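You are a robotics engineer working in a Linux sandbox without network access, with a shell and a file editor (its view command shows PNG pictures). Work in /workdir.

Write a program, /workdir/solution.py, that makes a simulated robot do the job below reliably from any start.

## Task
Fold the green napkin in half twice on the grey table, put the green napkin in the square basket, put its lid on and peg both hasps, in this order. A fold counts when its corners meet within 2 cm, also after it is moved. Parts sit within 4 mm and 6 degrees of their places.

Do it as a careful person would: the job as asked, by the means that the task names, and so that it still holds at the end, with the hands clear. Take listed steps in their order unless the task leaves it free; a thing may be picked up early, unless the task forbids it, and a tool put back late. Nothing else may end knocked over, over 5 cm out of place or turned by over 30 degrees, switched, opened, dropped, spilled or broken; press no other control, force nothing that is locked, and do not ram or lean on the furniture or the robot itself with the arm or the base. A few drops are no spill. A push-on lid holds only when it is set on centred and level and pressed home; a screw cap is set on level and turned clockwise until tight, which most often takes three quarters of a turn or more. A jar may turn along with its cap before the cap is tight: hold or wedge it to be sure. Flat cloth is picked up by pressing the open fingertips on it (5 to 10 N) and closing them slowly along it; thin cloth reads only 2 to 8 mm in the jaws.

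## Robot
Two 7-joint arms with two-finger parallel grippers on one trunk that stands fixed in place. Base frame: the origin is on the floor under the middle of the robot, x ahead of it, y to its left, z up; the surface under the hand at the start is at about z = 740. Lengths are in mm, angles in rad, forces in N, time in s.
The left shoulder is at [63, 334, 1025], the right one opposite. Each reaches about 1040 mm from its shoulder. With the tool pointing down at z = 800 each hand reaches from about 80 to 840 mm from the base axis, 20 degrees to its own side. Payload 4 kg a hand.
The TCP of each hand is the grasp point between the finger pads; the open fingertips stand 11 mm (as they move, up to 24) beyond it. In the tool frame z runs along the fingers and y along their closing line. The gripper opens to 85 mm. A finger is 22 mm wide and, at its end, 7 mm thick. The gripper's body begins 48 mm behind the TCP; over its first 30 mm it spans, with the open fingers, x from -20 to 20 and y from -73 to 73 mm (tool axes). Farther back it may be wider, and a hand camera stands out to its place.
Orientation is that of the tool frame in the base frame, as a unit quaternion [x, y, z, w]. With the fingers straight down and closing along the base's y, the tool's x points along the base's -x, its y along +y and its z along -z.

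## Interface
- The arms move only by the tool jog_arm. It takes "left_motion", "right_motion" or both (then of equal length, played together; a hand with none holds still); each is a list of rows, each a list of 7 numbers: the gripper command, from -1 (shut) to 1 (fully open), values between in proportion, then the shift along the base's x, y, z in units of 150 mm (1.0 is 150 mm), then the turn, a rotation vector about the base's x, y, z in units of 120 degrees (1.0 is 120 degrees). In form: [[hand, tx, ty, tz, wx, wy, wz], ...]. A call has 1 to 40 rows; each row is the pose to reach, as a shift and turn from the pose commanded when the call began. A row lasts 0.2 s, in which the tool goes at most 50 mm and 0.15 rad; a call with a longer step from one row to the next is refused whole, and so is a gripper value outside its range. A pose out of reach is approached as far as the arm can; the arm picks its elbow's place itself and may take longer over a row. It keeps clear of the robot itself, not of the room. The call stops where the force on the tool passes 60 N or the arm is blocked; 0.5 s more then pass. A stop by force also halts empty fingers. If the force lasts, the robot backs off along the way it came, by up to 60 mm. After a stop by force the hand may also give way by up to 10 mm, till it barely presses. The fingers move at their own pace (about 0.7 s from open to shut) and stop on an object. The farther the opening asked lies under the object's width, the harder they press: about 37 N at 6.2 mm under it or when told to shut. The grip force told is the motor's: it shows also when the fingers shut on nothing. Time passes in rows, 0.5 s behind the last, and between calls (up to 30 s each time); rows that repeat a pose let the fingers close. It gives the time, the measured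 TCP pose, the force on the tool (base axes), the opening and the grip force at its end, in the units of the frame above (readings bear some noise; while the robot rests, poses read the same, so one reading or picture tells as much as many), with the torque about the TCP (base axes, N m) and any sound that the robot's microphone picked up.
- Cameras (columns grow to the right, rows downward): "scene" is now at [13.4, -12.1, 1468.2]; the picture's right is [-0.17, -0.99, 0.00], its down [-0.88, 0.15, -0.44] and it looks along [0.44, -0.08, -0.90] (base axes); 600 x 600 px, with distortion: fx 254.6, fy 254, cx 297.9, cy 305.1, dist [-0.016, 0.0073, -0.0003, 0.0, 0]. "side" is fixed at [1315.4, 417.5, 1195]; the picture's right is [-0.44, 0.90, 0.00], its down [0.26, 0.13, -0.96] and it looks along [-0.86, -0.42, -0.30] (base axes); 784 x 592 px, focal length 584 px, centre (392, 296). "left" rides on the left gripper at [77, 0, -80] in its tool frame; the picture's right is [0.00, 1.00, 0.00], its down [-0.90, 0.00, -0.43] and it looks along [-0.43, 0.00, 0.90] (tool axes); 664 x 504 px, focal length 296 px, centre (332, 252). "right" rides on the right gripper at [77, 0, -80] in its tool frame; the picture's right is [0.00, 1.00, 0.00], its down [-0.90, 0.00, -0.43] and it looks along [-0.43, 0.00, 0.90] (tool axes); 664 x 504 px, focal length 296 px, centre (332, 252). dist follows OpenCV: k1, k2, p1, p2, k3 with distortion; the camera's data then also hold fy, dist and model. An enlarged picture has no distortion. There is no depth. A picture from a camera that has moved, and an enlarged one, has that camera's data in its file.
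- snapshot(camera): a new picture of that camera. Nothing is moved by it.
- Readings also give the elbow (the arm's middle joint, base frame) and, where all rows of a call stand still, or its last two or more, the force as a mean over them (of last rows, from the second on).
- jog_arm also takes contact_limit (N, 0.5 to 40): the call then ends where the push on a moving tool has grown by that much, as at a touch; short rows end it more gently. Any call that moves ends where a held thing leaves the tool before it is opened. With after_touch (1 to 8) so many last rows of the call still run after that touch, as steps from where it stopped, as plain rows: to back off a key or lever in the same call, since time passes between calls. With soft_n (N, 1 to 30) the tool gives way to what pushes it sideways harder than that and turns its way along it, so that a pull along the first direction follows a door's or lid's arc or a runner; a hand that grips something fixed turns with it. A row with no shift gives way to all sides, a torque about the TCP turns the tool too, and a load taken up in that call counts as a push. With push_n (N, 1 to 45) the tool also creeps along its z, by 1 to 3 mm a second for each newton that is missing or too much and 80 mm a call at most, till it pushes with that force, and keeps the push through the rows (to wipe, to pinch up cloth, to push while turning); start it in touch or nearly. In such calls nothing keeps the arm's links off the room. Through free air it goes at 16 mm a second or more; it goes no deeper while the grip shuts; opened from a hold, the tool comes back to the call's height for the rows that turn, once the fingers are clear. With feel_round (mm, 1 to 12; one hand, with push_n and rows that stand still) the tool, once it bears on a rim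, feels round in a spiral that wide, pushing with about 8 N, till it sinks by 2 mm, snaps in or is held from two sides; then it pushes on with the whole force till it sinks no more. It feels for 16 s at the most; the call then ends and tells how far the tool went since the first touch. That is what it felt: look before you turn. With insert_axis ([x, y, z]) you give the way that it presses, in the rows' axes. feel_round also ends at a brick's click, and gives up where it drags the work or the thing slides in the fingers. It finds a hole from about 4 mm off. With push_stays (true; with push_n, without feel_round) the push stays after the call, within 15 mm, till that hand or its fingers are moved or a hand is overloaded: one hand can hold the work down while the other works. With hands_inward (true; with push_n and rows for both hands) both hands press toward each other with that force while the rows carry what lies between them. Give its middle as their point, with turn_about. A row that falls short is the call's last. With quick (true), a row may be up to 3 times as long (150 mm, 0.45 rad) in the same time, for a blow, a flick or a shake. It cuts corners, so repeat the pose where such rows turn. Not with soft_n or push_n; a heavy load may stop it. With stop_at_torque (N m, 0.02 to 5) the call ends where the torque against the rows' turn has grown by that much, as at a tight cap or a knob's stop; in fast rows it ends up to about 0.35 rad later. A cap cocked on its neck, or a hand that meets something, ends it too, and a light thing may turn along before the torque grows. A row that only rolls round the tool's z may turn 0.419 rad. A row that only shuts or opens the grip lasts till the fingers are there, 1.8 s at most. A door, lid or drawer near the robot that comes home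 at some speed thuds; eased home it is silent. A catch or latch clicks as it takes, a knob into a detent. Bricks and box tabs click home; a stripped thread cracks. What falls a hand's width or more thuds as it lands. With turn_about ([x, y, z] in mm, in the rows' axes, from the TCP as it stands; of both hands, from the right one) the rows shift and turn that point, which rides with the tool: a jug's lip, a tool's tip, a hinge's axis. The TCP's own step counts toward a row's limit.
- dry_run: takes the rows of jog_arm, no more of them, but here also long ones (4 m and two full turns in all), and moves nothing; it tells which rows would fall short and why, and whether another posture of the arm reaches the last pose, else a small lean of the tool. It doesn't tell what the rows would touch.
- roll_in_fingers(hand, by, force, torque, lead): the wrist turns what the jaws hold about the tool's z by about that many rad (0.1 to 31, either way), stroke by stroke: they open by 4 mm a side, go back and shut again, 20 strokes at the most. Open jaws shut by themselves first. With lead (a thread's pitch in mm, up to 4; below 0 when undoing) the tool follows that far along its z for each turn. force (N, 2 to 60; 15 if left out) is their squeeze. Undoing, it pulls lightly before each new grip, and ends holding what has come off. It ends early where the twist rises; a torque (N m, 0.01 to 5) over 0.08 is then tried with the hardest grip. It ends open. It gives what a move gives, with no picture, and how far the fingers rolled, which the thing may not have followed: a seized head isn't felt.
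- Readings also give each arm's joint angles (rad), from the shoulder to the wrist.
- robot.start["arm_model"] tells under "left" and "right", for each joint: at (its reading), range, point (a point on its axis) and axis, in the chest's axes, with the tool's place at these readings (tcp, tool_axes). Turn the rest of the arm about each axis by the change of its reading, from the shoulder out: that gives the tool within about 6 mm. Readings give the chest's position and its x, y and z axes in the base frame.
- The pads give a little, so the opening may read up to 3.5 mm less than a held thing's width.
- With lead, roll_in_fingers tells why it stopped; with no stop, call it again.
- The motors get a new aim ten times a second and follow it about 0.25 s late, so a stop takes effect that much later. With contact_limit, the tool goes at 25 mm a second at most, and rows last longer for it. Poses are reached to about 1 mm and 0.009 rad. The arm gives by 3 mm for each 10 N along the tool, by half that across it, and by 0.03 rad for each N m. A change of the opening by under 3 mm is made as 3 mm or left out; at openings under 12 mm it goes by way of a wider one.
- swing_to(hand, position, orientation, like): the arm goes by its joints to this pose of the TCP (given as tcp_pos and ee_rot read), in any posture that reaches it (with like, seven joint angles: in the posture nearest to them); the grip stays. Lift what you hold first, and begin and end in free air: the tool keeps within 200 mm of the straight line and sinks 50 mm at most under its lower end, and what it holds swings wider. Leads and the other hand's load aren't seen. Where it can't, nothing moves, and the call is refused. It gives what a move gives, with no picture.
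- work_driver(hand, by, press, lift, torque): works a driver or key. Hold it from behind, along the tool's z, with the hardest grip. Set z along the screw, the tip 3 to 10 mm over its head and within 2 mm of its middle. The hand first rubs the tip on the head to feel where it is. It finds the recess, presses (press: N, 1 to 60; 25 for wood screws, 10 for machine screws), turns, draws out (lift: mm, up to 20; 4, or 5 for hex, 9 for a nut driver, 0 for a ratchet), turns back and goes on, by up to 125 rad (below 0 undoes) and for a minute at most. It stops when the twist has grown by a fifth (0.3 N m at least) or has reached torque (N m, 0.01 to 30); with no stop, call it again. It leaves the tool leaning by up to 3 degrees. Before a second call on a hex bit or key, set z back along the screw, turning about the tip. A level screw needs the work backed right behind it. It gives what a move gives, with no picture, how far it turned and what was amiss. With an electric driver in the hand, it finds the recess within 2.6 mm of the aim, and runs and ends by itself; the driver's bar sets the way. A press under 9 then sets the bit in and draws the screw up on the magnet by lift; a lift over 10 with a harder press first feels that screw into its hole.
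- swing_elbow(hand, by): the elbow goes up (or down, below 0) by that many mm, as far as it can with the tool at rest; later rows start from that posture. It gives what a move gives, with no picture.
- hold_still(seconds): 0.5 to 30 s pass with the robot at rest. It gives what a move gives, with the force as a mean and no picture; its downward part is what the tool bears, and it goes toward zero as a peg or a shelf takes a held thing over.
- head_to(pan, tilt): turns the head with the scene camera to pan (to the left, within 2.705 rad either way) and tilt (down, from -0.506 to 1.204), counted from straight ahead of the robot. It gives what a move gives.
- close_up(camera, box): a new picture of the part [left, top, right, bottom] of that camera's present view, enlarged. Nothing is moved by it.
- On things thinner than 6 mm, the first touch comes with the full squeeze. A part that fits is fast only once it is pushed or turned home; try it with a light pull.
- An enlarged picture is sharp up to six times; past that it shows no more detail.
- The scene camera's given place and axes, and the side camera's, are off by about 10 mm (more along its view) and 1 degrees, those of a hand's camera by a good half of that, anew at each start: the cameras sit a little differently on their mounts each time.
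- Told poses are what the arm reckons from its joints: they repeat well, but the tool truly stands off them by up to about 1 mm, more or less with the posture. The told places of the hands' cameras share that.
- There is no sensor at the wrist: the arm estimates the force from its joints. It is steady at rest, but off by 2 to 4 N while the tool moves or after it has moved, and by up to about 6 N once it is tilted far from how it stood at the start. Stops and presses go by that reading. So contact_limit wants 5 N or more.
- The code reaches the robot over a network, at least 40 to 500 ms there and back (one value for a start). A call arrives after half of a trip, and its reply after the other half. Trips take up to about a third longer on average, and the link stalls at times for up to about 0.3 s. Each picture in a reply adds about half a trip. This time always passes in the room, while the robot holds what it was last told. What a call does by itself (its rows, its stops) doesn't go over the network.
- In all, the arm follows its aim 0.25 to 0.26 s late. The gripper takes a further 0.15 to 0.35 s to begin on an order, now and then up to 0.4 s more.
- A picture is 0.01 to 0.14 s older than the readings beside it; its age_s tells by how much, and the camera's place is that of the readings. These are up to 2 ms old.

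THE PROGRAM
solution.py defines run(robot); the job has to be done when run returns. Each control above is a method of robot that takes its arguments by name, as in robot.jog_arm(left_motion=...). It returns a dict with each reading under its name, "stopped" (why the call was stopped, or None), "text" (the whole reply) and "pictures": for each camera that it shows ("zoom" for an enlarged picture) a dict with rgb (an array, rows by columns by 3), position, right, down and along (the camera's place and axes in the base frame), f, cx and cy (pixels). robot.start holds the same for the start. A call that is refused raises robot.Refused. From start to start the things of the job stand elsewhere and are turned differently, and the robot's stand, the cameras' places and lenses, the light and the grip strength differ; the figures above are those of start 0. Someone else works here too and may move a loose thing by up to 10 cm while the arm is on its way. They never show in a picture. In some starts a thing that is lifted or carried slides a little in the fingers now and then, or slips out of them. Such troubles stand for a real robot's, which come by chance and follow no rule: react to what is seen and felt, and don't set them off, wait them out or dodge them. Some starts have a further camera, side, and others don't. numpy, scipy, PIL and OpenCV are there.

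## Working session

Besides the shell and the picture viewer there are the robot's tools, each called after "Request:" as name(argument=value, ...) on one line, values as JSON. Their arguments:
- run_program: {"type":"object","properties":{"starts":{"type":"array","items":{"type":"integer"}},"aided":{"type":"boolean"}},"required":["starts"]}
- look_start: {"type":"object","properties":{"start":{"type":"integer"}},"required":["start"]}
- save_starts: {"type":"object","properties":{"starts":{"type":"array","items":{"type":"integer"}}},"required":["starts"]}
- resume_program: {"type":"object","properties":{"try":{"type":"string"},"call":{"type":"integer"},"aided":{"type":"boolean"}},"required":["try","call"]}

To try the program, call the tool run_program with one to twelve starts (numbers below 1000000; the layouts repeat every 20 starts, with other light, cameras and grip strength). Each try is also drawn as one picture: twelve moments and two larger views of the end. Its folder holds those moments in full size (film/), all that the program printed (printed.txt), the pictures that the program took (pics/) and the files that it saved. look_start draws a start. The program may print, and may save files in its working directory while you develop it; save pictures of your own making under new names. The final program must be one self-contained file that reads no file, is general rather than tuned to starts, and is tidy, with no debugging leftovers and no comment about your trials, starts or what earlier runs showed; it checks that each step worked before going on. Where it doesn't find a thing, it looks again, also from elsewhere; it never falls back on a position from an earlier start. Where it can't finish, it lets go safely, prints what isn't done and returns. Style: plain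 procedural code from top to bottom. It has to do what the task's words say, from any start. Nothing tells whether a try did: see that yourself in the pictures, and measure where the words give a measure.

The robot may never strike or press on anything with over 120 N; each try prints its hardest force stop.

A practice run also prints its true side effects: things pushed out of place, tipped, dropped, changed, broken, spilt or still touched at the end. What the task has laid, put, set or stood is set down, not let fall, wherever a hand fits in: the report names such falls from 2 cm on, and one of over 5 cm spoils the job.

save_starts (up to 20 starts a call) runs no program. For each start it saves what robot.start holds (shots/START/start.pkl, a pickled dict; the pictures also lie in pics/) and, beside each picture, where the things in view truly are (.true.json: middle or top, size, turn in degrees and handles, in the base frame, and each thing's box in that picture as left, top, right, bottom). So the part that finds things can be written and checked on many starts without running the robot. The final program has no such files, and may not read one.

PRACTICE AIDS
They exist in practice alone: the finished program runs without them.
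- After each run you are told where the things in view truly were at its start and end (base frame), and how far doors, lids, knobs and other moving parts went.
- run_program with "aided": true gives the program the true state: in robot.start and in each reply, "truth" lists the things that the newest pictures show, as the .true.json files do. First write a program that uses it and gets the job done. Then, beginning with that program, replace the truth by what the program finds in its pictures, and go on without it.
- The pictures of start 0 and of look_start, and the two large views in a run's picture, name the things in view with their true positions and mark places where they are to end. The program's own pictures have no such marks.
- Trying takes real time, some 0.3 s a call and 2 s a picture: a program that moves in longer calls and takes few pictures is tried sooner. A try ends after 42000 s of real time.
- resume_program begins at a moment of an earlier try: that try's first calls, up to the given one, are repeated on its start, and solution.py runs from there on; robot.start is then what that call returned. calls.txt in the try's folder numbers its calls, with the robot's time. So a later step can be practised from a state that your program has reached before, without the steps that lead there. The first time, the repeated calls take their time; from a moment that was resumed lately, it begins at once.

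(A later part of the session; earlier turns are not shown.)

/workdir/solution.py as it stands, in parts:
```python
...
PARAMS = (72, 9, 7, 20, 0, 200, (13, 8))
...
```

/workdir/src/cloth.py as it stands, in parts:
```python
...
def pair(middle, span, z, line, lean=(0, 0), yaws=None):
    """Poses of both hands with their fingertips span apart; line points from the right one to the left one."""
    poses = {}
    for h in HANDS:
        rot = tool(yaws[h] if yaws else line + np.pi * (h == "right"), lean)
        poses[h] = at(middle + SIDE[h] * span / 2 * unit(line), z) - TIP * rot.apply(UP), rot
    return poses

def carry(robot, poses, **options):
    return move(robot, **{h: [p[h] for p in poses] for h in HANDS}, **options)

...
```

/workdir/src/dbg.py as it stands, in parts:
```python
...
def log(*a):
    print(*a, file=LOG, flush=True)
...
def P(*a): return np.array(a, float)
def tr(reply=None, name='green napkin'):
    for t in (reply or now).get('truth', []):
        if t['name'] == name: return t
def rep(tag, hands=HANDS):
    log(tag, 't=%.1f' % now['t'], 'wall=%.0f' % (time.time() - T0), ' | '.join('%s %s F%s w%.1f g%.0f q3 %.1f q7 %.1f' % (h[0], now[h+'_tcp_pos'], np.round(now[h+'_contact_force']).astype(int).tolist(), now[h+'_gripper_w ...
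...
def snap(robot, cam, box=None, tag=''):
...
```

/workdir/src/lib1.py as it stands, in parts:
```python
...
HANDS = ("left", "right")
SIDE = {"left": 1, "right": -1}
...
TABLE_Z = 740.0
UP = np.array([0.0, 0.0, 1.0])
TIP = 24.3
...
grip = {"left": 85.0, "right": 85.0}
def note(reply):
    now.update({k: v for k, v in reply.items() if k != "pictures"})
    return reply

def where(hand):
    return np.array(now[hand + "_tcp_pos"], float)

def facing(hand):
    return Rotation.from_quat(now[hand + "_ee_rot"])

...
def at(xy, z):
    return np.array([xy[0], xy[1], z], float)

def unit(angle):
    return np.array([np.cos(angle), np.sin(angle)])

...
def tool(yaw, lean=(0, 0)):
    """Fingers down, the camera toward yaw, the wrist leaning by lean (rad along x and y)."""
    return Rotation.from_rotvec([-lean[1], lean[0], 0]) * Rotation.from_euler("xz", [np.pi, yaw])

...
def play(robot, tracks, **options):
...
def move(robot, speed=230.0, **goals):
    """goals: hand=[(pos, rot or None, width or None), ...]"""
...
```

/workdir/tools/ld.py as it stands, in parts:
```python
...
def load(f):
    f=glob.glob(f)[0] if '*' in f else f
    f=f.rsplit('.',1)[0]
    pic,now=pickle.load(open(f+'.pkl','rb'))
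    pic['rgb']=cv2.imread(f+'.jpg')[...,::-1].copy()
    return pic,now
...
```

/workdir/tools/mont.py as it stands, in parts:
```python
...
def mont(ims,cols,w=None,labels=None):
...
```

```bash
cd /workdir; cat src/dbg.py; cat src/cloth.py
```

```text
LAYOUTS = {0: [413, -354, 1079, 376, 18, 1059], 1: [478, -259, 996, 441, 132, 1071], 2: [470, -561, 1019, 376, 0, 1042], 3: [498, -382, 1021, 535, 97, 1003], 4: [519, -430, 1044, 454, 75, 1024], 5: [508, -530, 1034, 376, 10, 992], 6: [480, -518, 1078, 374, 41, 1059], 7: [492, -569, 1017, 376, -10, 1035], 8: [461, -473, 1084, 375, 21, 1009], 9: [420, -345, 1087, 541, 48, 1092], 10: [500, -373, 1010, 455, 67, 1073], 11: [472, -270, 1027, 520, 159, 1024], 12: [496, -223, 1001, 525, 142, 1033], 13: [472, -344, 1054, 375, 28, 1035], 14: [469, -370, 1079, 376, 27, 1017], 15: [434, -327, 1078, 376, 18, 1005], 16: [490, -236, 993, 502, 209, 1035], 17: [462, -286, 1014, 436, 146, 1094], 18: [486, -243, 1025, 436, 145, 1094], 19: [407, -477, 1099, 543, -27, 1060]}
LOG = open('log.txt', 'w')
def log(*a):
    print(*a, file=LOG, flush=True)
def layout_of(robot):
    v = np.array(list(robot.start['right_tcp_pos']) + list(robot.start['left_tcp_pos']))
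    return min(LAYOUTS, key=lambda k: np.abs(v - LAYOUTS[k]).sum())
def P(*a): return np.array(a, float)
def tr(reply=None, name='green napkin'):
    for t in (reply or now).get('truth', []):
        if t['name'] == name: return t
def rep(tag, hands=HANDS):
    log(tag, 't=%.1f' % now['t'], 'wall=%.0f' % (time.time() - T0), ' | '.join('%s %s F%s w%.1f g%.0f q3 %.1f q7 %.1f' % (h[0], now[h+'_tcp_pos'], np.round(now[h+'_contact_force']).astype(int).tolist(), now[h+'_gripper_width'], now[h+'_grasp_force'], now[h+'_joint angles'][2], now[h+'_joint angles'][6]) for h in hands))
def trs(name): return [t for t in now.get('truth', []) if t['name'] == name]
T0 = time.time()
NPIC = [0]
def snap(robot, cam, box=None, tag=''):
    import pickle
    r = note(robot.close_up(camera=cam, box=box) if box else robot.snapshot(camera=cam))
    t = tr(r)
    pic = r['pictures']['zoom' if box else cam]
    NPIC[0] += 1
    name = 'p%02d_%s_%s' % (NPIC[0], cam, tag)
    cv2.imwrite(name + '.jpg', pic['rgb'][..., ::-1], [1, 96])
    pickle.dump(({k: v for k, v in pic.items() if k != 'rgb'}, dict(now)), open(name + '.pkl', 'wb'))
    log('   ', name, *([np.array(t['own_corners'], int).tolist(), t['lies_open'], t['top_z']] if t else []))
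    return pic
NAPKIN = 360.0
VIEW = 330

def photo(robot, hand, tag=''):
    return corrected(snap(robot, hand, tag=tag), camera_error[hand])

def square(centre, yaw, long, wide):
    return np.array([centre + a * long / 2 * unit(yaw) + b * wide / 2 * unit(yaw + np.pi / 2) for a, b in ((1, 1), (1, -1), (-1, -1), (-1, 1))])

def paint(shape, polygons):
    mask = np.zeros(shape, np.uint8)
    for p in polygons:
        cv2.fillConvexPoly(mask, cv2.convexHull(np.round(np.asarray(p)[:, ::-1]).astype(np.int32)), 1)
    return mask

def disc(radius):
    return cv2.getStructuringElement(cv2.MORPH_ELLIPSE, (2 * radius + 1, 2 * radius + 1))

def outlines(things):
    return [square(c, yaw, *size) for c, yaw in things for size in ((236, 236), (304, 44))]

def tints(view):
    """Red and blue against green, with the table's grey as 1."""
    rgb = cv2.GaussianBlur(view.astype(np.float32), (0, 0), 1) + 3
    red, blue = rgb[..., 0] / rgb[..., 1], rgb[..., 2] / rgb[..., 1]
    grey = (rgb[..., 1] > 70) & (np.abs(red - 0.93) < 0.2) & (np.abs(blue - 1.05) < 0.2)
    return red / np.median(red[grey]), blue / np.median(blue[grey]), rgb[..., 1]

def cloth_in(pic, centre, things):
    red, blue, light = tints(top_view(pic, centre, VIEW))
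    coloured = (np.minimum(red, blue) < 0.68) & (blue < 0.93) & (light > 20)
    hidden = [np.r_[p, on_plane(pic, project(pic, np.c_[p, np.full(4, top)]), TABLE_Z)] for thing, top in things for p in outlines([thing])]
    coloured &= cv2.dilate(paint(red.shape, [p - centre + VIEW for p in hidden]), disc(3)) == 0
    green = cv2.morphologyEx((coloured & (red < 0.8)).astype(np.uint8), cv2.MORPH_OPEN, disc(1))
    return coloured & (cv2.dilate(green, disc(26)) > 0)

def survey(robot, y, things, tag='top'):
    centre = np.array([480.0, y])
    move(robot, **{h: [(at(centre + (0, SIDE[h] * 130), 1050), tool(SIDE[h] * np.pi / 2), 50)] for h in HANDS})
    left, right = (cloth_in(photo(robot, h, tag), centre, things) for h in HANDS)
    mask = cv2.morphologyEx(np.c_[right[:, :VIEW], left[:, VIEW:]].astype(np.uint8), cv2.MORPH_OPEN, disc(1))
    rim = max(cv2.findContours(mask, cv2.RETR_EXTERNAL, cv2.CHAIN_APPROX_NONE)[0], key=cv2.contourArea)
    return rim[:, 0, ::-1] + centre - VIEW

def area(rim):
    return cv2.contourArea(rim.astype(np.float32))

def raster(rim, origin, yaw, size, polygons=()):
    """The outline filled in, rows along yaw, with origin in the middle."""
    axes = np.array([unit(yaw), unit(yaw + np.pi / 2)]).T
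    mask = np.zeros((2 * size + 1, 2 * size + 1), np.uint8)
    cv2.fillPoly(mask, [np.round(((rim - origin) @ axes + size)[:, ::-1]).astype(np.int32)], 1)
    return mask, paint(mask.shape, [(p - origin) @ axes + size for p in polygons]), axes

def far_corners(rim, width, lane, things):
    """For each hand the pinch nearest to its far corner that lies on the cloth and clear of other things."""
    middle, options = rim.mean(0), {h: [] for h in HANDS}
    for hand in HANDS:
        for yaw in SIDE[hand] * np.arange(-0.48, 2.0, 0.171):
            mask, blocked, axes = raster(rim, middle, yaw, 300, outlines(things))
            fits = cv2.erode(mask, np.ones((27, 71), np.uint8)) > cv2.dilate(blocked, np.ones((57, int(width) + 80), np.uint8))
            spots = middle + (np.argwhere(fits[::2, ::2]) * 2 - 300) @ axes.T
            spots = spots[np.linalg.norm(spots - SHOULDER[hand][:2], axis=1) < 715]
            inner = spots[:, 1] - SIDE[hand] * (56 + 16 * abs(np.cos(yaw)))
            options[hand].append(np.c_[spots @ unit(SIDE[hand] * 0.95), spots, np.full(len(spots), yaw), inner])
    left, right = (np.concatenate(options[h]) for h in HANDS)
    pairs = []
    for y in middle[1] + np.arange(-150, 151, 4):
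        sides = left[left[:, 4] > y], right[right[:, 4] < y]
        if all(len(side) for side in sides):
            pairs.append([side[np.argmax(side[:, 0])] for side in sides])
    if pairs:
        return {h: (b[1:3], b[3]) for h, b in zip(HANDS, max(pairs, key=lambda p: p[0][0] + p[1][0]))}
    hand, side = ("left", left) if middle[1] < lane else ("right", right)
    best = side[np.argmax(side[:, 0])]
    return {hand: (best[1:3], best[3])}

def skew(rim):
    return nearest(np.radians(cv2.minAreaRect(rim.astype(np.float32))[2]), 0, np.pi / 2)

def pinch(robot, spots, width, force=8, floor=TABLE_Z):
    reach = TIP - 57.15 + np.sqrt(57.15 ** 2 - (width / 2 - 5) ** 2)
    move(robot, **{h: [(at(p, 860), tool(yaw), width), (at(p, floor + reach + 3),)] for h, (p, yaw) in spots.items()})
    play(robot, {h: [(where(h), facing(h), w) for w in [width] * 2 + [0] * 4] for h in spots}, push_n=force); rep('PINCH', spots)
    start = {h: at(p, where(h)[2]) for h, (p, yaw) in spots.items()}
    move(robot, **{h: [(start[h] + 45 * UP,)] for h in spots}); rep('lifted', spots)
    return all(gap(h) > 1.4 for h in spots)

def let_go(robot, hands):
    move(robot, **{h: [(at(where(h), TABLE_Z + TIP + 18),), (None, None, 50), (None,), (at(where(h), 880),)] for h in hands})

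def tip_of(hand):
    return where(hand) + TIP * facing(hand).apply(UP)

def pair(middle, span, z, line, lean=(0, 0), yaws=None):
    """Poses of both hands with their fingertips span apart; line points from the right one to the left one."""
    poses = {}
    for h in HANDS:
        rot = tool(yaws[h] if yaws else line + np.pi * (h == "right"), lean)
        poses[h] = at(middle + SIDE[h] * span / 2 * unit(line), z) - TIP * rot.apply(UP), rot
    return poses

def carry(robot, poses, **options):
    return move(robot, **{h: [p[h] for p in poses] for h in HANDS}, **options)

def spread(robot, rim, lane, things):
    width = 45 if area(rim) > 0.5 * NAPKIN ** 2 else 55
    spots = far_corners(rim, width, lane, things)
    log('spots', spots)
    if len(spots) == 1:
        idle = next(h for h in HANDS if h not in spots)
        move(robot, **{idle: [(where(idle) + (0, SIDE[idle] * 200, 0),)]})
        if pinch(robot, spots, width):
            move(robot, **{h: [(at((560, lane + SIDE[h] * 130), 810),)] for h in spots})
        return let_go(robot, spots)
    if not pinch(robot, spots, width):
        return let_go(robot, HANDS)
    line = spots["left"][0] - spots["right"][0]
    yaws = {h: SIDE[h] * np.clip(SIDE[h] * (spots[h][1] + np.pi / 2 - heading(line)), -0.2, 1.7) for h in HANDS}
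    span = np.linalg.norm(line) - 5
    hang, lean = np.array([715, lane]), (-0.6, 0)
    carry(robot, [pair(hang, span, 1110, np.pi / 2, lean, yaws)]); rep('up')
    carry(robot, [pair(hang, 345, 1110, np.pi / 2, lean, yaws)], contact_limit=5); rep('stretch')
    span = np.linalg.norm(tip_of("left") - tip_of("right")) - 5
    snap(robot, 'scene', tag='taut')
    carry(robot, [pair(hang - (back, 0), span, z, np.pi / 2, (-lean, 0), yaws) for back, z, lean in ((0, 1095, 0.6), (95, 1045, 0.45), (390, 758, 0))], speed=200); rep('laid')
    move(robot, **{h: [(None, None, 40), (None,), (where(h) + 70 * UP,)] for h in HANDS})

def edge_line(rim, origin, along, low, high):
    """A point and direction of the rim's straight edge that passes near origin."""
    d = rim - origin
    near = rim[(d @ along > low) & (d @ along < high) & (np.abs(d @ [-along[1], along[0]]) < 25)]
    if len(near) < 20:
        return origin, along
    vx, vy, x, y = cv2.fitLine(near.astype(np.float32), cv2.DIST_HUBER, 1, 0.01, 0.01).ravel()
    return np.array([x, y]), np.array([vx, vy]) * np.sign(np.dot([vx, vy], along))

def crossing(a, b):
    return a[0] + a[1] * np.linalg.solve(np.c_[a[1], -b[1]], b[0] - a[0])[0]

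def flat_half(rim):
    """The middles of the side edges if the far half lies flat, else None."""
    yaw = skew(rim)
    tips = {h: rim[np.argmax(rim @ unit(yaw + SIDE[h] * np.pi / 4))] for h in HANDS}
    yaw = heading(tips["left"] - tips["right"]) - np.pi / 2
    far = edge_line(rim, tips["right"], unit(yaw + np.pi / 2), 25, 335)
    sides = {h: edge_line(rim, tips[h], -unit(yaw), 25, 215) for h in HANDS}
    corners = {h: crossing(far, sides[h]) for h in HANDS}
    middles = {h: corners[h] + NAPKIN / 2 * sides[h][1] for h in HANDS}
    frame = [corners["left"], corners["right"], corners["right"] + 215 * sides["right"][1], corners["left"] + 215 * sides["left"][1]]
    points = np.concatenate([np.linspace(frame[i], frame[(i + 1) % 4], 40) for i in (3, 0, 1)])
    stray = max(abs(cv2.pointPolygonTest(rim.astype(np.float32), tuple(map(float, p)), True)) for p in points)
    widths = [np.linalg.norm(p["left"] - p["right"]) for p in (corners, middles)]
    log('FLAT stray %.1f' % stray, np.round(widths), 'area %.2f' % (area(rim) / NAPKIN ** 2), np.round(list(corners.values())).tolist())
    return middles if stray < 8 and min(widths) > NAPKIN - 12 and area(rim) > 0.74 * NAPKIN ** 2 else None

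def fold(robot, middles, inset, end, line, drag):
    """Pinches the fold's line at its ends, lifts till both halves hang and lays them down together."""
    across = heading(middles["left"] - middles["right"])
    spots = {h: (middles[h] - SIDE[h] * inset[h] * unit(across), across + (h == "right") * np.pi) for h in HANDS}
    log('spots', spots)
    if not pinch(robot, spots, 45, 9):
        return let_go(robot, HANDS)
    span = np.linalg.norm(spots["left"][0] - spots["right"][0])
    middle = (spots["left"][0] + spots["right"][0]) / 2
    way = unit(drag)
    carry(robot, [pair(middle, span, 950, across), pair(end - 225 * way, span + 1, 940, line)]); rep('hanging')
    note(robot.hold_still(seconds=1)); snap(robot, 'scene', tag='hang'); snap(robot, 'side', tag='hang')
    lean = V['lean'] * way
    carry(robot, [pair(end - 225 * way, span, 912, line), pair(end - 140 * way, span, 872, line), pair(end - 15 * way, span, 755, line, lean), pair(end, span, 748 + 8 * V['lean'], line, lean)], speed=150); rep('laid')
    snap(robot, 'left', tag='laid')
    move(robot, speed=100, **{h: [(None, None, 24), (None,), (where(h) + at(45 * way, 2),), (where(h) + at(55 * way, 60),)] for h in HANDS})
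    return True
```

```bash
cd /workdir; cat src/exp5.py; echo ------------; cat src/exp7.py; echo -----------; cat tools/mk7.sh; echo ------; cat src/exp4.py
```

```text
V = {}
def corners_log(tag):
    t = tr()
    if not t: return
    c = np.array(t['own_corners']); d = np.linalg.norm(c[:, None] - c, axis=2)
    log('##', tag, c.astype(int).tolist(), 'open', t['lies_open'], 'top', t['top_z'], 'dist', np.sort(d[np.triu_indices(4, 1)]).round().astype(int).tolist())
def calibrate(robot, targets):
    pics = {h: [] for h in HANDS}
    for d, z, yaw in [((-70, 0), 1050, 0), ((0, 70), 980, -1.2), ((30, 0), 920, 0), ((0, -70), 980, 1.3)]:
        move(robot, **{h: [(at(targets[h][0] + np.array(d) * (1, SIDE[h]), z), tool(yaw * SIDE[h]))] for h in HANDS})
        for h in HANDS: pics[h].append(snap(robot, h, tag='cal'))
    for h in HANDS:
        camera_error[h], good, total = mount_error(pics[h], *targets[h]); log('CAL', h, camera_error[h].round(3), good, total)
def pose_of(name):
    t = tr(name=name); return P(*t['centre'][:2]), np.radians(t['yaw'] + 90)
def run(robot):
    note(robot.start)
    k = layout_of(robot)
    v = STARTS.index(k)
    V.update(lean=[0, 0.35][v % 2], close=[0, np.pi / 2][v // 2 % 2], W=[85, 60, 85][v // 4], off=[0, 0, 25][v // 4])
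    log('layout', k, V)
    lid = pose_of('plaited lid'); basket = pose_of('plaited basket'); nap = P(*tr()['centre'][:2]); pegs = [t['centre'] for t in trs('basket peg')]
    for h in HANDS:
        stand(robot, h, P(480, SIDE[h] * 260, 1090), tool(0, (-0.2, 0)))
    calibrate(robot, {'left': (lid[0], 752), 'right': (basket[0], 745)})
    lane = max([p[:, 1].max() for p in outlines([basket])] + [p[1] + 30 for p in pegs]) + 215
    for attempt in range(3):
        snap(robot, 'left'); lid = pose_of('plaited lid')
        park = P(max(lid[0][0], 420), lane + 180 + 35 + 118)
        turn = nearest(-lid[1], 0, np.pi)
        if np.linalg.norm(lid[0] - park) < 10 and abs(turn) < 0.1: break
        move(robot, left=[(at(lid[0], 860), tool(-turn / 2 + 0.3), 60)]); snap(robot, 'left', tag='knob'); lid = pose_of('plaited lid')
        move(robot, left=[(at(lid[0], 830),), (at(lid[0], 781),), (None, None, 0)])
        move(robot, left=[(at(lid[0], 795),), (at(park, 795),), (None, tool(turn / 2 + 0.3)), (at(park, 782),)]); rep('lid down', ['left'])
        move(robot, left=[(None, None, 60), (at(where('left'), 900),)])
    snap(robot, 'right'); basket = pose_of('plaited basket')
    things = [(lid, 752), (basket, 800)]; flat = [lid, basket]
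    y = nap[1]
    middles = None
    for it in range(5):
        rim = survey(robot, y, things); corners_log('survey %d' % it)
        middles = flat_half(rim) if it else None
        if middles or it == 4: break
        spread(robot, rim, lane, flat)
        y = lane
    if not middles: return
    if not fold(robot, middles, {'left': 16, 'right': 16}, P(400, lane), np.pi / 2, np.pi): return
    rim = survey(robot, lane, things, 'fold1'); corners_log('FOLD1')
    (cx, cy), size, angle = cv2.minAreaRect(rim.astype(np.float32)); log('rect', cx, cy, size, angle)
    yaw = skew(rim); c = P(cx, cy)
    middles = {h: c + SIDE[h] * min(size) / 2 * unit(yaw) for h in HANDS}
    move(robot, left=[(at(c + (90, 130), 950), tool(0))], right=[(at(c + (-90, -130), 950), tool(0.3))])
    move(robot, left=[(at(c + (90, 30), 900), tool(0))], right=[(at(c + (-90, -30), 900), tool(3.0))]); rep('turned')
    if not fold(robot, middles, {'left': 16, 'right': 18}, P(480, lane - 110), 0, -np.pi / 2): return
    move(robot, left=[(P(520, lane + 130, 1000), tool(0))], right=[(P(400, lane - 200, 1000), tool(1.5))])
    rim = survey(robot, lane, things, 'fold2'); corners_log('FOLD2')
    (cx, cy), size, angle = cv2.minAreaRect(rim.astype(np.float32)); log('rect', cx, cy, size, angle)
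    yaw = skew(rim); c = P(cx, cy)
    off = V['off'] * (unit(yaw) + unit(yaw + np.pi / 2))
    hand_yaw = yaw + V['close']
    move(robot, left=[(P(480, lane + 260, 1000), tool(1.2))], right=[(at(c + off, 900), tool(hand_yaw))])
    ok = pinch(robot, {'right': (c + off, hand_yaw)}, V['W'], 10, TABLE_Z + 3)
    move(robot, right=[(at(c + off, 900),)]); snap(robot, 'side', [230, 250, 480, 440], tag='carry'); snap(robot, 'right', tag='carry'); corners_log('CARRY')
    turn = nearest(basket[1] - yaw, 0, np.pi / 2)
    goal = basket[0] + Rotation.from_euler('z', turn).apply(at(off, 0))[:2]
    move(robot, speed=150, right=[(at(goal, 900), tool(hand_yaw + turn)), (at(goal, 777),)]); rep('in basket', ['right'])
    snap(robot, 'right', tag='down'); corners_log('DOWN')
    play(robot, {'right': [(where('right'), facing('right'), w) for w in [0, 0, V['W'], V['W']]]}, push_n=5); rep('opened', ['right'])
    move(robot, right=[(at(goal, 950),)])
    snap(robot, 'right', tag='end'); corners_log('END')
STARTS = [0, 1, 3, 4, 6, 8, 9, 10, 12, 13, 16, 19]
------------
def corners_log(tag):
    t = tr()
    c = np.array(t['own_corners']); d = np.linalg.norm(c[:, None] - c, axis=2)
    log('##', tag, c.astype(int).tolist(), 'open', t['lies_open'], 'top', t['top_z'], 'dist', np.sort(d[np.triu_indices(4, 1)]).round().astype(int).tolist())
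def run(robot):
    note(robot.start)
    grip.update(left=50, right=50)
    W, force, step, inset, dy, speed, last = PARAMS
    log(PARAMS)
    c = P(466.6, 21.7 + dy); yaw = -0.0307
    spots = {'left': (c + (89 - inset) * unit(yaw), yaw), 'right': (c - (89 - 18) * unit(yaw), yaw + np.pi)}
    move(robot, left=[(at(c + (90, 130), 950), tool(0))], right=[(at(c + (-90, -130), 950), tool(0.8))])
    reach = TIP - 57.15 + np.sqrt(57.15 ** 2 - (W / 2 - 5) ** 2)
    move(robot, **{h: [(at(p, 830), tool(a), W), (at(p, TABLE_Z + reach + 4),)] for h, (p, a) in spots.items()})
    ws = [W] * 2 + list(np.linspace(W, last[0], int((W - last[0]) / step) + 1)[1:])
    play(robot, {h: [(where(h), facing(h), w) for w in ws] for h in HANDS}, push_n=force); rep('PINCH')
    z = TABLE_Z + TIP + 1 + last[1]
    play(robot, {h: [(at(spots[h][0], z + 2.7), facing(h), w) for w in (last[0], last[0], 0)] for h in HANDS}); rep('PINCH2')
    snap(robot, 'left', tag='shut'); corners_log('shut')
    move(robot, **{h: [(at(spots[h][0], 815),)] for h in HANDS}); rep('lifted')
    snap(robot, 'left', tag='up')
    span = 178 - inset - 18; middle = (spots['left'][0] + spots['right'][0]) / 2
    end, way, line = P(480, -90), P(0, -1), 0
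    carry(robot, [pair(middle, span, 950, yaw), pair(end - 260 * way, span + 1, 940, line)]); rep('hanging')
    note(robot.hold_still(seconds=0.5)); snap(robot, 'left', tag='hang'); corners_log('hang')
    if min(p[2] for p in tr()['own_corners']) < 750: return
    carry(robot, [pair(end - back * way, span, z, line) for back, z in ((260, 922), (160, 890), (25, 765), (0, 748))], speed=speed); rep('laid')
    snap(robot, 'left', tag='laid'); corners_log('laid')
    move(robot, speed=100, **{h: [(None, None, 24), (None,), (where(h) + at(45 * way, 2),), (where(h) + at(55 * way, 60),)] for h in HANDS})
    move(robot, left=[(P(470, 20, 960),)], right=[(P(380, -200, 960),)])
    snap(robot, 'left', tag='end'); corners_log('end')
-----------
mk () 
{ 
    ( cat src/lib1.py src/dbg.py src/cloth.py;
    echo "PARAMS = $1";
    cat src/exp7.py ) > solution.py
}
------
def show(name):
    for t in trs(name): log('      ', name, t['centre'], t['yaw'], t['tilt'], t['foot_top_z'])
def look(robot, hand, xy, z, yaw, tag, lean=(0, 0)):
    move(robot, **{hand: [(at(xy, z), tool(yaw, lean))]})
    return snap(robot, hand, tag=tag)
def run(robot):
    note(robot.start)
    k = layout_of(robot)
    v = [0, 2, 4, 5, 7, 11, 12, 14, 15, 16, 17, 19].index(k)
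    err = [0, 1.5, 3, 4.5][v % 4]; yerr = np.radians([0, 1, 2][v // 4]); ed = unit(v * 1.1)
    log('layout', k, err, yerr)
    lid = tr(name='plaited lid'); nap = P(*tr()['centre'][:2]); bas = tr(name='plaited basket'); tab = tr(name='grey table')['top']
    for h in HANDS:
        stand(robot, h, P(480, SIDE[h] * 260, 1090), tool(0, (-0.2, 0)))
    for h in HANDS: snap(robot, h, tag='first')
    snap(robot, 'scene', tag='first')
    lp = P(*lid['centre'][:2]); bp = P(*bas['centre'][:2])
    T = {'left': lp, 'right': bp}
    for i, (d, z, yaw) in enumerate([((0, 0), 1000, -1.4), ((0, 0), 900, 0), ((0, 0), 1000, 1.4), ((-40, 0), 1090, 0)]):
        move(robot, **{h: [(at(T[h] + d, z), tool(yaw * SIDE[h]))] for h in HANDS})
        for h in HANDS: snap(robot, h, tag='cal%d' % i)
    rep('calibrated')
    # left hand brings the lid to the middle
    lid = tr(name='plaited lid') or lid
    snap(robot, 'scene', tag='s'); lid = tr(name='plaited lid'); bas = tr(name='plaited basket'); lp = P(*lid['centre'][:2]); bp = P(*bas['centre'][:2])
    turn = nearest(np.radians(bas['yaw'] - lid['yaw']), 0, np.pi)
    look(robot, 'left', lp, 860, -turn / 2, 'knob'); show('plaited lid')
    lp = P(*tr(name='plaited lid')['centre'][:2])
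    move(robot, left=[(at(lp, 781), None, 60), (None, None, 0)]); rep('knob', ['left'])
    mid = P(480, tab[1] + 150)
    move(robot, left=[(at(lp, 860),), (at(lp + (0, 20), 860), tool(turn / 2))]); snap(robot, 'left', tag='heldlid'); show('plaited lid')
    nap = P(*tr()['centre'][:2]) if tr() else nap
    mid = P(max(470, 0), min(tab[1] + 380, 235))
    mid = P(380, 235) if tab[1] + 400 > 235 else P(400, tab[1] + 400)
    move(robot, left=[(at(mid, 860),), (at(mid, 800),)])
    move(robot, left=[(at(mid, 776),)], contact_limit=6); rep('lid down', ['left'])
    move(robot, left=[(None, None, 60), (at(mid, 900),), (P(450, 500, 1000), tool(0), 85)])
    look(robot, 'right', mid, 880, 0.6, 'knob'); show('plaited lid')
    lid = tr(name='plaited lid'); lp = P(*lid['centre'][:2])
    turn = nearest(np.radians(bas['yaw'] - lid['yaw']), 0, np.pi)
    y0 = nearest(np.radians(lid['yaw']), 0.2, np.pi / 2)
    move(robot, right=[(at(lp, 830), tool(y0), 60), (at(lp, 781),), (None, None, 0)]); rep('knob', ['right'])
    move(robot, right=[(at(lp, 865),)]); snap(robot, 'right', tag='heldlid'); show('plaited lid')
    move(robot, right=[(at(bp, 865), tool(y0 + turn + yerr))]); snap(robot, 'right', tag='overbasket'); show('plaited lid')
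    snap(robot, 'scene', tag='s'); show('plaited lid'); show('plaited basket')
    bas = tr(name='plaited basket'); bp = P(*bas['centre'][:2])
    move(robot, right=[(at(bp + err * ed, 850),)])
    move(robot, right=[(at(bp + err * ed, 825),)], contact_limit=6); rep('lid touch', ['right'])
    snap(robot, 'right', tag='touch'); show('plaited lid'); show('plaited basket')
    r = play(robot, {'right': [(where('right'), facing('right'), 0)] * 3}, push_n=10, feel_round=5); rep('lid felt', ['right']); log(r['text'][:420])
    snap(robot, 'right', tag='felt'); show('plaited lid'); show('plaited basket')
    move(robot, right=[(None, None, 60), (where('right') + 140 * UP, None, 60)])
    snap(robot, 'right', tag='lidon'); show('plaited lid'); show('plaited basket')
    snap(robot, 'scene', tag='s')
    pegs = [P(*t['centre'][:2]) for t in trs('basket peg')]
    bas = tr(name='plaited basket'); bp = P(*bas['centre'][:2])
    for j, (peg, s) in enumerate(zip(pegs, (1, -1))):
        hole = bp + s * 135 * unit(np.radians(bas['yaw'] + 90))
        best = None
        for lean in (0, 0.15, 0.3, 0.45):
            picks = [a for a in np.arange(-1.8, 1.9, 0.3) if reaches('right', at(peg, 786), tool(a + bearing('right', peg), lean * unit(a + bearing('right', peg))))]
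            puts = [a for a in np.arange(-1.8, 1.9, 0.3) if all(reaches('right', at(hole, z), tool(a + bearing('right', hole), lean * unit(a + bearing('right', hole)))) for z in (830, 880))]
            if picks and puts: break
        a, b = min(picks, key=abs) + bearing('right', peg), min(puts, key=abs) + bearing('right', hole)
        ra, rb = tool(a, lean * unit(a)), tool(b, lean * unit(b))
        log('peg', peg, 'hole', hole, 'lean', lean, a, b)
        move(robot, right=[(at(hole, 900), rb, 50)]); snap(robot, 'right', tag='hole')
        move(robot, right=[(at(peg, 900), ra, 50), (at(peg, 860),)]); snap(robot, 'right', tag='peg'); show('basket peg')
        peg = min((P(*t['centre'][:2]) for t in trs('basket peg')), key=lambda p: np.linalg.norm(p - peg), default=peg)
        aim = at(peg, 772) - 14 * ra.apply(UP)
        move(robot, right=[(aim + 30 * UP,), (aim,), (None, None, 0)]); rep('peg gripped', ['right'])
        off = where('right') - at(peg, 740)
        off = (rb * ra.inv()).apply(off)
        move(robot, right=[(aim + 100 * UP,), (at(hole, 840) + off, rb)]); snap(robot, 'right', tag='heldpeg'); show('basket peg')
        e = [0, 1.2, 2.4, 3.5][(v + j) % 4] * unit(v + 2 * j)
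        move(robot, right=[(at(hole + e, 814) + off,)])
        move(robot, right=[(at(hole + e, 778) + off,)], contact_limit=6); rep('peg touch e=%.1f tip z %.1f' % (np.linalg.norm(e), where('right')[2] - off[2]), ['right'])
        r = play(robot, {'right': [(where('right'), facing('right'), 0)] * 3}, push_n=10, feel_round=4, insert_axis=[0, 0, -1]); rep('peg felt tip z %.1f' % (where('right')[2] - off[2]), ['right']); log(r['text'][:420])
        move(robot, right=[(None, None, 45), (where('right') + 70 * UP, None, 45)])
        snap(robot, 'right', tag='pegin'); show('basket peg'); show('plaited lid'); show('plaited basket')
    look(robot, 'right', bp, 1000, 0, 'end')
    rep('end')
```

View /workdir/start0/pics/000_scene.png

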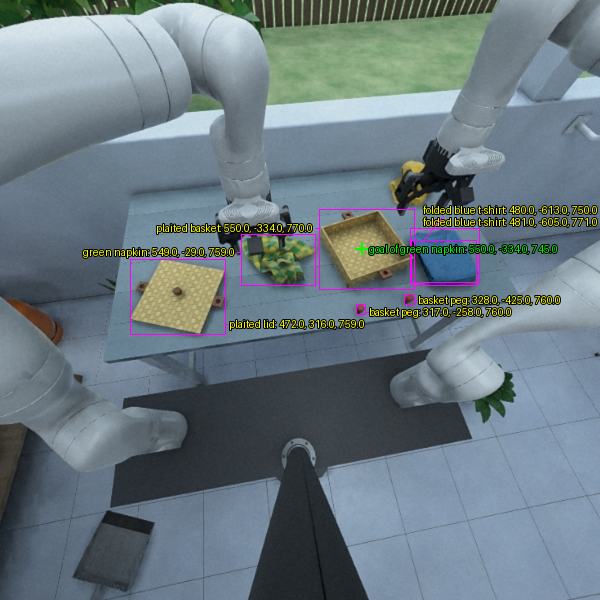

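```bash
cd /workdir; cat tools/sv.py; cat tools/mont.py; cat tools/ld.py; python3 - <<'E'
import json
d=json.load(open('shots/0/pics/000_scene.true.json')) if __import__('os').path.exists('shots/0/pics/000_scene.true.json') else None
print(json.dumps(d)[:3000])
E
ls shots/0 shots/0/pics; cat runs/015_start0/log.txt
```

```text
"""stitched survey views: sv.py out run tagregex cols width starts..."""
import sys,glob,re,os
sys.path.insert(0,'/workdir/tools')
from ld import *
exec(open('/workdir/src/lib1.py').read())
def errors(d):
    E={}
    for h,v in re.findall(r'CAL (\w+) \[([^\]]*)\]',open(d+'/log.txt').read()): E[h]=np.array(v.replace(',',' ').split(),float)
    return E
def stitched(fl,fr,E,half=250,x=470):
    (pl,nl),(pr,nr)=load(fl),load(fr)
    c=np.array([x,(nl['left_tcp_pos'][1]+nl['right_tcp_pos'][1])/2])
    a,b=top_view(corrected(pl,E['left']),c,half),top_view(corrected(pr,E['right']),c,half)
    v=np.concatenate([b[:,:half],a[:,half:]],1)[::-1,::-1,::-1].copy()
    t=tr(nl) or tr(nr)
    if t:
        for i,p in enumerate(t['own_corners']):
            q=(int(half-(p[1]-c[1])),int(half-(p[0]-c[0])))
            cv2.circle(v,q,4,(0,0,255),-1); cv2.putText(v,str(i),(q[0]+5,q[1]),0,.7,(255,0,255),2)
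    return v
if __name__=='__main__':
    out,run,tag,cols,w=sys.argv[1:6]; cols=int(cols); ims=[];labs=[]
    for s in sys.argv[6:]:
        d=f'/workdir/runs/{run}_start{s}'; E=errors(d)
        fs=sorted(glob.glob(d+'/p*.jpg'),key=lambda f:int(re.search(r'/p(\d+)_',f)[1]))
        row=[(f,fs[i+1]) for i,f in enumerate(fs[:-1]) if re.search(r'_left_(%s)\.jpg'%tag,f)]
        for f,g in row: ims.append(stitched(f,g,E)); labs.append(s+' '+os.path.basename(f)[:-4].replace('_left',''))
        if os.environ.get('ROWS'):
            while len(ims)%cols: ims.append(ims[0]*0); labs.append('')
    cv2.imwrite(out,mont(ims,cols,int(w),labs))
import sys,cv2,numpy as np
def mont(ims,cols,w=None,labels=None):
    ims=[cv2.imread(i) if isinstance(i,str) else i for i in ims]
    ims=[i if i.ndim==3 else cv2.cvtColor(i,cv2.COLOR_GRAY2BGR) for i in ims]
    if w: ims=[cv2.resize(i,(w,int(i.shape[0]*w/i.shape[1])),interpolation=cv2.INTER_AREA if w<i.shape[1] else cv2.INTER_CUBIC) for i in ims]
    H=max(i.shape[0] for i in ims);W=max(i.shape[1] for i in ims)
    rows=(len(ims)+cols-1)//cols
    o=np.zeros((rows*H,cols*W,3),np.uint8)
    for k,i in enumerate(ims):
        y,x=k//cols*H,k%cols*W
        o[y:y+i.shape[0],x:x+i.shape[1]]=i
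        if labels: 
            cv2.putText(o,str(labels[k]),(x+4,y+16),0,.5,(0,0,0),3);cv2.putText(o,str(labels[k]),(x+4,y+16),0,.5,(255,255,255),1)
    return o
if __name__=='__main__':
    out,cols,w=sys.argv[1],int(sys.argv[2]),int(sys.argv[3])
    fs=sys.argv[4:]
    cv2.imwrite(out,mont(fs,cols,w,[f[-32:] for f in fs]))
import pickle,cv2,numpy as np,glob,sys
sys.path.insert(0,'/workdir/tools')
from mont import mont
def load(f):
    f=glob.glob(f)[0] if '*' in f else f
    f=f.rsplit('.',1)[0]
    pic,now=pickle.load(open(f+'.pkl','rb'))
    pic['rgb']=cv2.imread(f+'.jpg')[...,::-1].copy()
    return pic,now
def tr(now,name='green napkin'):
    for t in now.get('truth',[]):
        if t['name']==name: return t
{"time_s": 0.0, "things": [{"name": "green napkin", "centre": [549.0, -29.0, 759.0], "corners": [[681.0, 85.0, 741.0], [661.0, 101.0, 741.0], [452.0, -64.0, 754.0], [576.0, -165.0, 741.0]], "top_z": 807.0, "own_corners": [[519.0, -17.0, 741.0], [460.0, -105.0, 741.0], [591.0, -159.0, 741.0], [664.0, 84.0, 741.0]], "lies_open": 0.33, "box": [241, 234, 315, 285]}, {"name": "grey table", "top": [635.0, -140.0, 740.0], "size": [1340.0, 690.0], "yaw": -90.0}, {"name": "square basket", "top": [550.0, -334.0, 745.0], "size": [224.0, 224.0], "yaw": -77.0}, {"name": "plaited basket", "centre": [550.0, -334.0, 770.0], "size": [236.0, 304.0, 60.0], "yaw": -77.0, "tilt": 0, "foot_top_z": [740.0, 800.0], "box": [319, 209, 414, 289]}, {"name": "plaited lid", "centre": [472.0, 316.0, 759.0], "size": [236.0, 304.0, 38.0], "yaw": -21.0, "tilt": 0, "foot_top_z": [740.0, 778.0], "box": [130, 259, 225, 334]}, {"name": "basket peg", "centre": [317.0, -258.0, 760.0], "size": [23.0, 23.0, 40.0], "yaw": -106.0, "tilt": 0, "foot_top_z": [740.0, 780.0], "box": [356, 304, 365, 314]}, {"name":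 "basket peg", "centre": [328.0, -425.0, 760.0], "size": [23.0, 23.0, 40.0], "yaw": -88.0, "tilt": 0, "foot_top_z": [740.0, 780.0], "box": [404, 294, 414, 304]}, {"name": "folded blue t-shirt", "centre": [481.0, -605.0, 771.0], "size": [189.0, 229.0, 21.0], "yaw": -89.0, "tilt": 0, "foot_top_z": [761.0, 782.0], "box": [410, 228, 479, 282]}, {"name": "folded blue t-shirt", "centre": [480.0, -613.0, 750.0], "size": [189.0, 229.0, 21.0], "yaw": -91.0, "tilt": 0, "foot_top_z": [738.0, 762.0], "box": [411, 240, 476, 285]}]}
shots/0:
pics
start.pkl

shots/0/pics:
000_left.json
000_left.png
000_left.true.json
000_right.json
000_right.png
000_right.true.json
000_scene.json
000_scene.png
000_scene.true.json
000_side.json
000_side.png
000_side.true.json
(72, 9, 7, 20, 0, 200, (13, 8))
PINCH t=135.6 wall=88 l [536.9, 19.4, 766.2] F[0, -2, 8] w10.8 g2 q3 -0.1 q7 -0.6 | r [396.7, 26.0, 765.7] F[1, -1, 9] w10.8 g3 q3 -0.4 q7 1.9
PINCH2 t=141.8 wall=190 l [533.6, 20.1, 770.3] F[-1, -3, 0] w3.2 g7 q3 -0.1 q7 -0.6 | r [394.1, 22.2, 770.1] F[0, 1, -2] w3.7 g11 q3 -0.5 q7 1.9
    p01_left_shut [[554, 162, 741], [549, -122, 741], [542, -133, 741], [548, 170, 741]] 0.42 781.0
## shut [[554, 162, 741], [549, -122, 741], [542, -133, 741], [548, 170, 741]] open 0.42 top 781.0 dist [10, 13, 284, 292, 295, 303]
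lifted t=142.7 wall=209 l [535.5, 20.2, 815.0] F[0, -4, 0] w3.2 g8 q3 -0.1 q7 -0.6 | r [395.3, 24.0, 815.3] F[0, -1, -1] w3.7 g11 q3 -0.5 q7 1.9
    p02_left_up [[558, 138, 742], [549, -102, 741], [541, -114, 741], [552, 147, 741]] 0.37 824.0
hanging t=145.8 wall=270 l [550.4, 169.6, 964.6] F[-1, -3, 2] w3.2 g8 q3 -0.5 q7 -0.5 | r [410.5, 169.6, 963.7] F[0, -1, -1] w3.7 g11 q3 -0.6 q7 2.0
    p03_left_hang [[569, 170, 799], [570, 156, 799], [555, 159, 778], [553, 160, 779]] 0.05 974.0
## hang [[569, 170, 799], [570, 156, 799], [555, 159, 778], [553, 160, 779]] open 0.05 top 974.0 dist [2, 14, 26, 27, 27, 28]
laid t=149.7 wall=338 l [550.1, -90.7, 772.0] F[-1, -2, 1] w3.2 g8 q3 -0.4 q7 -0.9 | r [409.8, -90.0, 772.5] F[-1, 1, -1] w3.7 g12 q3 -0.5 q7 2.0
    p04_left_laid [[570, 51, 742], [570, 37, 741], [556, 68, 741], [554, 69, 741]] 0.23 780.0
## laid [[570, 51, 742], [570, 37, 741], [556, 68, 741], [554, 69, 741]] open 0.23 top 780.0 dist [2, 14, 22, 24, 34, 36]
    p05_left_end [[573, 47, 744], [570, 37, 741], [556, 68, 741], [555, 69, 741]] 0.27 769.0
## end [[573, 47, 744], [570, 37, 741], [556, 68, 741], [555, 69, 741]] open 0.27 top 769.0 dist [1, 11, 27, 29, 34, 35]
```

```bash
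cd /workdir; cat runs/014_start0/log.txt; python3 - <<'E'
import sys; sys.path.insert(0,'tools')
from mont import mont
import cv2,glob
ims=[];l=[]
for r in ('014','015'):
    for f in sorted(glob.glob(f'runs/{r}_start0/p0[1-4]_left*.jpg')):
        ims.append(cv2.imread(f)[200:440,212:452]); l.append(r+f[-14:-4])
cv2.imwrite('v/a.png',mont(ims,4,400,l))
E
```

```text
(56, 9, 7, 28, 0, 200, (13, 4))
PINCH t=135.3 wall=86 l [529.1, 19.4, 766.1] F[-1, -2, 10] w9.2 g2 q3 -0.1 q7 -0.6 | r [396.7, 25.5, 765.7] F[1, -1, 9] w9.9 g4 q3 -0.4 q7 1.9
PINCH2 t=141.3 wall=188 l [525.2, 21.0, 766.7] F[1, -4, 0] w2.8 g18 q3 -0.1 q7 -0.6 | r [394.3, 23.0, 766.1] F[1, 0, -2] w3.2 g16 q3 -0.4 q7 1.9
    p01_left_shut [[561, 173, 742], [550, -135, 741], [547, -138, 741], [559, 174, 741]] 0.45 764.0
## shut [[561, 173, 742], [550, -135, 741], [547, -138, 741], [559, 174, 741]] open 0.45 top 764.0 dist [2, 4, 308, 309, 311, 312]
lifted t=142.6 wall=210 l [527.8, 19.5, 815.1] F[0, -4, 0] w2.8 g18 q3 -0.1 q7 -0.6 | r [395.1, 23.9, 815.4] F[-1, 0, -2] w3.2 g16 q3 -0.5 q7 1.9
    p02_left_up [[562, 158, 741], [552, -119, 741], [550, -122, 741], [560, 159, 741]] 0.41 811.0
hanging t=146.1 wall=255 l [546.4, 169.8, 964.0] F[0, -4, -2] w2.8 g18 q3 -0.6 q7 -0.6 | r [413.6, 170.2, 963.1] F[0, 0, -1] w3.2 g16 q3 -0.6 q7 2.0
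    p03_left_hang [[581, 183, 791], [576, 151, 787], [572, 165, 777], [575, 163, 782]] 0.07 960.0
## hang [[581, 183, 791], [576, 151, 787], [572, 165, 777], [575, 163, 782]] open 0.07 top 960.0 dist [6, 13, 18, 23, 25, 33]
laid t=149.8 wall=304 l [546.2, -89.4, 773.1] F[-1, -3, 0] w2.8 g19 q3 -0.5 q7 -1.0 | r [413.7, -89.9, 772.7] F[1, 0, 0] w3.2 g16 q3 -0.5 q7 2.0
    p04_left_laid [[580, 65, 743], [579, 38, 741], [575, 65, 741], [578, 65, 742]] 0.24 770.0
## laid [[580, 65, 743], [579, 38, 741], [575, 65, 741], [578, 65, 742]] open 0.24 top 770.0 dist [2, 3, 5, 27, 27, 27]
    p05_left_end [[593, 40, 742], [582, 34, 741], [578, 60, 741], [579, 60, 741]] 0.28 772.0
## end [[593, 40, 742], [582, 34, 741], [578, 60, 741], [579, 60, 741]] open 0.28 top 772.0 dist [1, 13, 24, 25, 26, 26]
```

View /workdir/v/a.png

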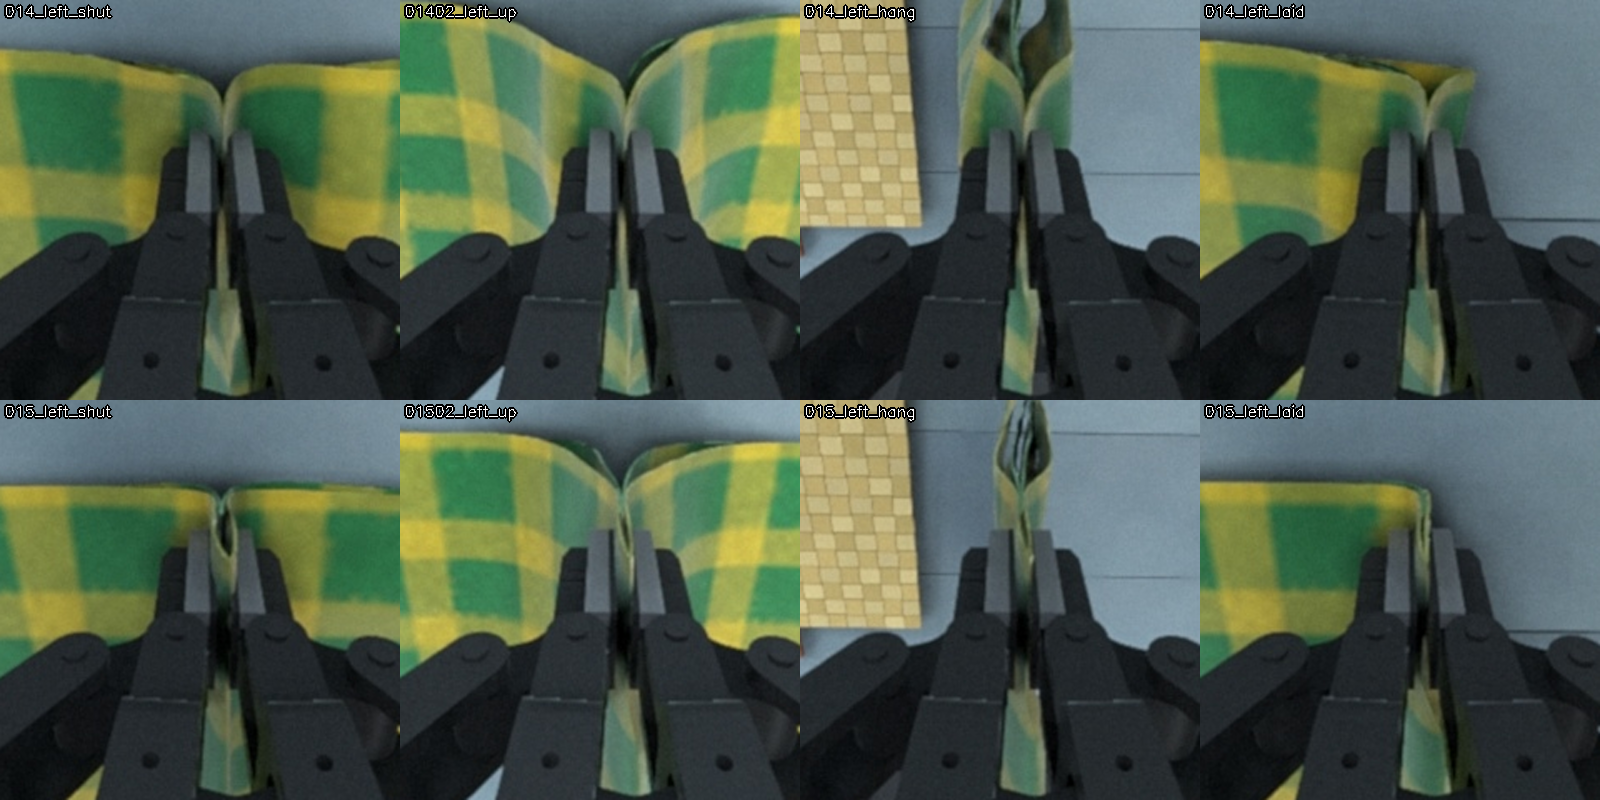

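```bash
cd /workdir; cat > src/exp8.py <<'E'
def corners_log(tag):
    t = tr()
    c = np.array(t['own_corners']); d = np.linalg.norm(c[:, None] - c, axis=2)
    log('##', tag, c.astype(int).tolist(), 'open', t['lies_open'], 'top', t['top_z'], 'dist', np.sort(d[np.triu_indices(4, 1)]).round().astype(int).tolist())
def reach_at(W): return TIP - 57.15 + np.sqrt(57.15 ** 2 - (W / 2 - 5) ** 2)
def run(robot):
    note(robot.start)
    grip.update(left=50, right=50)
    W, inset, lift, shut, lean, W2, off2 = PARAMS
    log(PARAMS)
    c = P(466.6, 21.7); yaw = -0.0307
    spots = {'left': (c + (89 - inset) * unit(yaw), yaw), 'right': (c - (89 - 22) * unit(yaw), yaw + np.pi)}
    move(robot, left=[(at(c + (90, 130), 950), tool(0))], right=[(at(c + (-90, -130), 950), tool(0.8))])
    move(robot, **{h: [(at(p, 830), tool(a), W), (at(p, TABLE_Z + reach_at(W) + 4),)] for h, (p, a) in spots.items()})
    ws = [W] * 2 + list(np.linspace(W, 13, int((W - 13) / 7) + 1)[1:])
    play(robot, {h: [(where(h), facing(h), w) for w in ws] for h in HANDS}, push_n=9); rep('PINCH')
    z = TABLE_Z + TIP + 3.7 + lift
    play(robot, {h: [(at(spots[h][0], z), facing(h), w) for w in (13, 13, shut)] for h in HANDS}); rep('PINCH2')
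    snap(robot, 'left', tag='shut'); corners_log('shut')
    span = 178 - inset - 22; middle = (spots['left'][0] + spots['right'][0]) / 2
    end, way, line = P(480, -90), P(0, -1), 0
    carry(robot, [pair(middle, span, 950, yaw), pair(end - 230 * way, span + 1, 940, line)]); rep('hanging')
    snap(robot, 'left', tag='hang'); corners_log('hang')
    if min(p[2] for p in tr()['own_corners']) < 750: return
    carry(robot, [pair(end - back * way, span, z, line, lean * s * way) for back, z, s in ((230, 905, 0), (140, 875, 0.3), (25, 770, 1), (0, 753, 1))], speed=200); rep('laid')
    snap(robot, 'left', tag='laid'); corners_log('laid')
    move(robot, speed=100, **{h: [(None, None, 20), (None,), (where(h) - 45 * facing(h).apply(UP),), (where(h) - 45 * facing(h).apply(UP) + 40 * UP, tool(line + (h == 'right') * np.pi))] for h in HANDS})
    snap(robot, 'left', tag='free'); corners_log('free'); log(tr()['corners'])
    edge = min(p[1] for p in tr()['corners'])
    spots = {h: (P(end[0] + SIDE[h] * span / 2, edge + off2), (h == 'right') * np.pi) for h in HANDS}
    move(robot, **{h: [(at(p, 830), tool(a), W2), (at(p, TABLE_Z + reach_at(W2) + 8),)] for h, (p, a) in spots.items()})
    snap(robot, 'left', tag='over')
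    play(robot, {h: [(where(h), facing(h), W2)] * 3 for h in HANDS}, push_n=9); rep('press')
    ws = list(np.linspace(W2, 15, int((W2 - 15) / 7) + 1)[1:])
    play(robot, {h: [(where(h) - at(way, 0) * (W2 - w) / 2, facing(h), w) for w in ws + [15]] for h in HANDS}, push_n=9); rep('plough')
    snap(robot, 'left', tag='plough'); corners_log('plough')
    play(robot, {h: [(where(h) + 7 * UP, facing(h), w) for w in (15, 15, shut)] for h in HANDS}); rep('shut')
    middle = (where('left') + where('right'))[:2] / 2
    carry(robot, [pair(middle, span, 930, line), pair(end - 180 * way, span, 930, line)]); rep('hanging')
    snap(robot, 'left', tag='hang2'); corners_log('hang2')
    carry(robot, [pair(end - (180 - s) * way, span, 740 + z, line, lean * k * way) for s, z, k in ((0, 148, 0), (40, 142, 0.2), (90, 118, 0.5), (140, 65, 0.8), (175, 13, 1))], speed=200); rep('laid')
    snap(robot, 'left', tag='laid2'); corners_log('laid2')
    move(robot, speed=100, **{h: [(None, None, 20), (None,), (where(h) - 45 * facing(h).apply(UP),), (where(h) - 45 * facing(h).apply(UP) + 40 * UP, tool(line + (h == 'right') * np.pi))] for h in HANDS})
    move(robot, left=[(P(470, 20, 960),)], right=[(P(380, -200, 960),)])
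    snap(robot, 'left', tag='end'); corners_log('end')
E
cat > tools/mk8.sh <<'E'
mk () { ( cat src/lib1.py src/dbg.py src/cloth.py; echo "PARAMS = $1"; cat src/exp8.py ) > solution.py; }
E
. tools/mk8.sh; mk "(58,28,8,0.5,0.45,50,12)"; python3 -c "import solution"; rm -f log.txt
```

```text
(no output)
```

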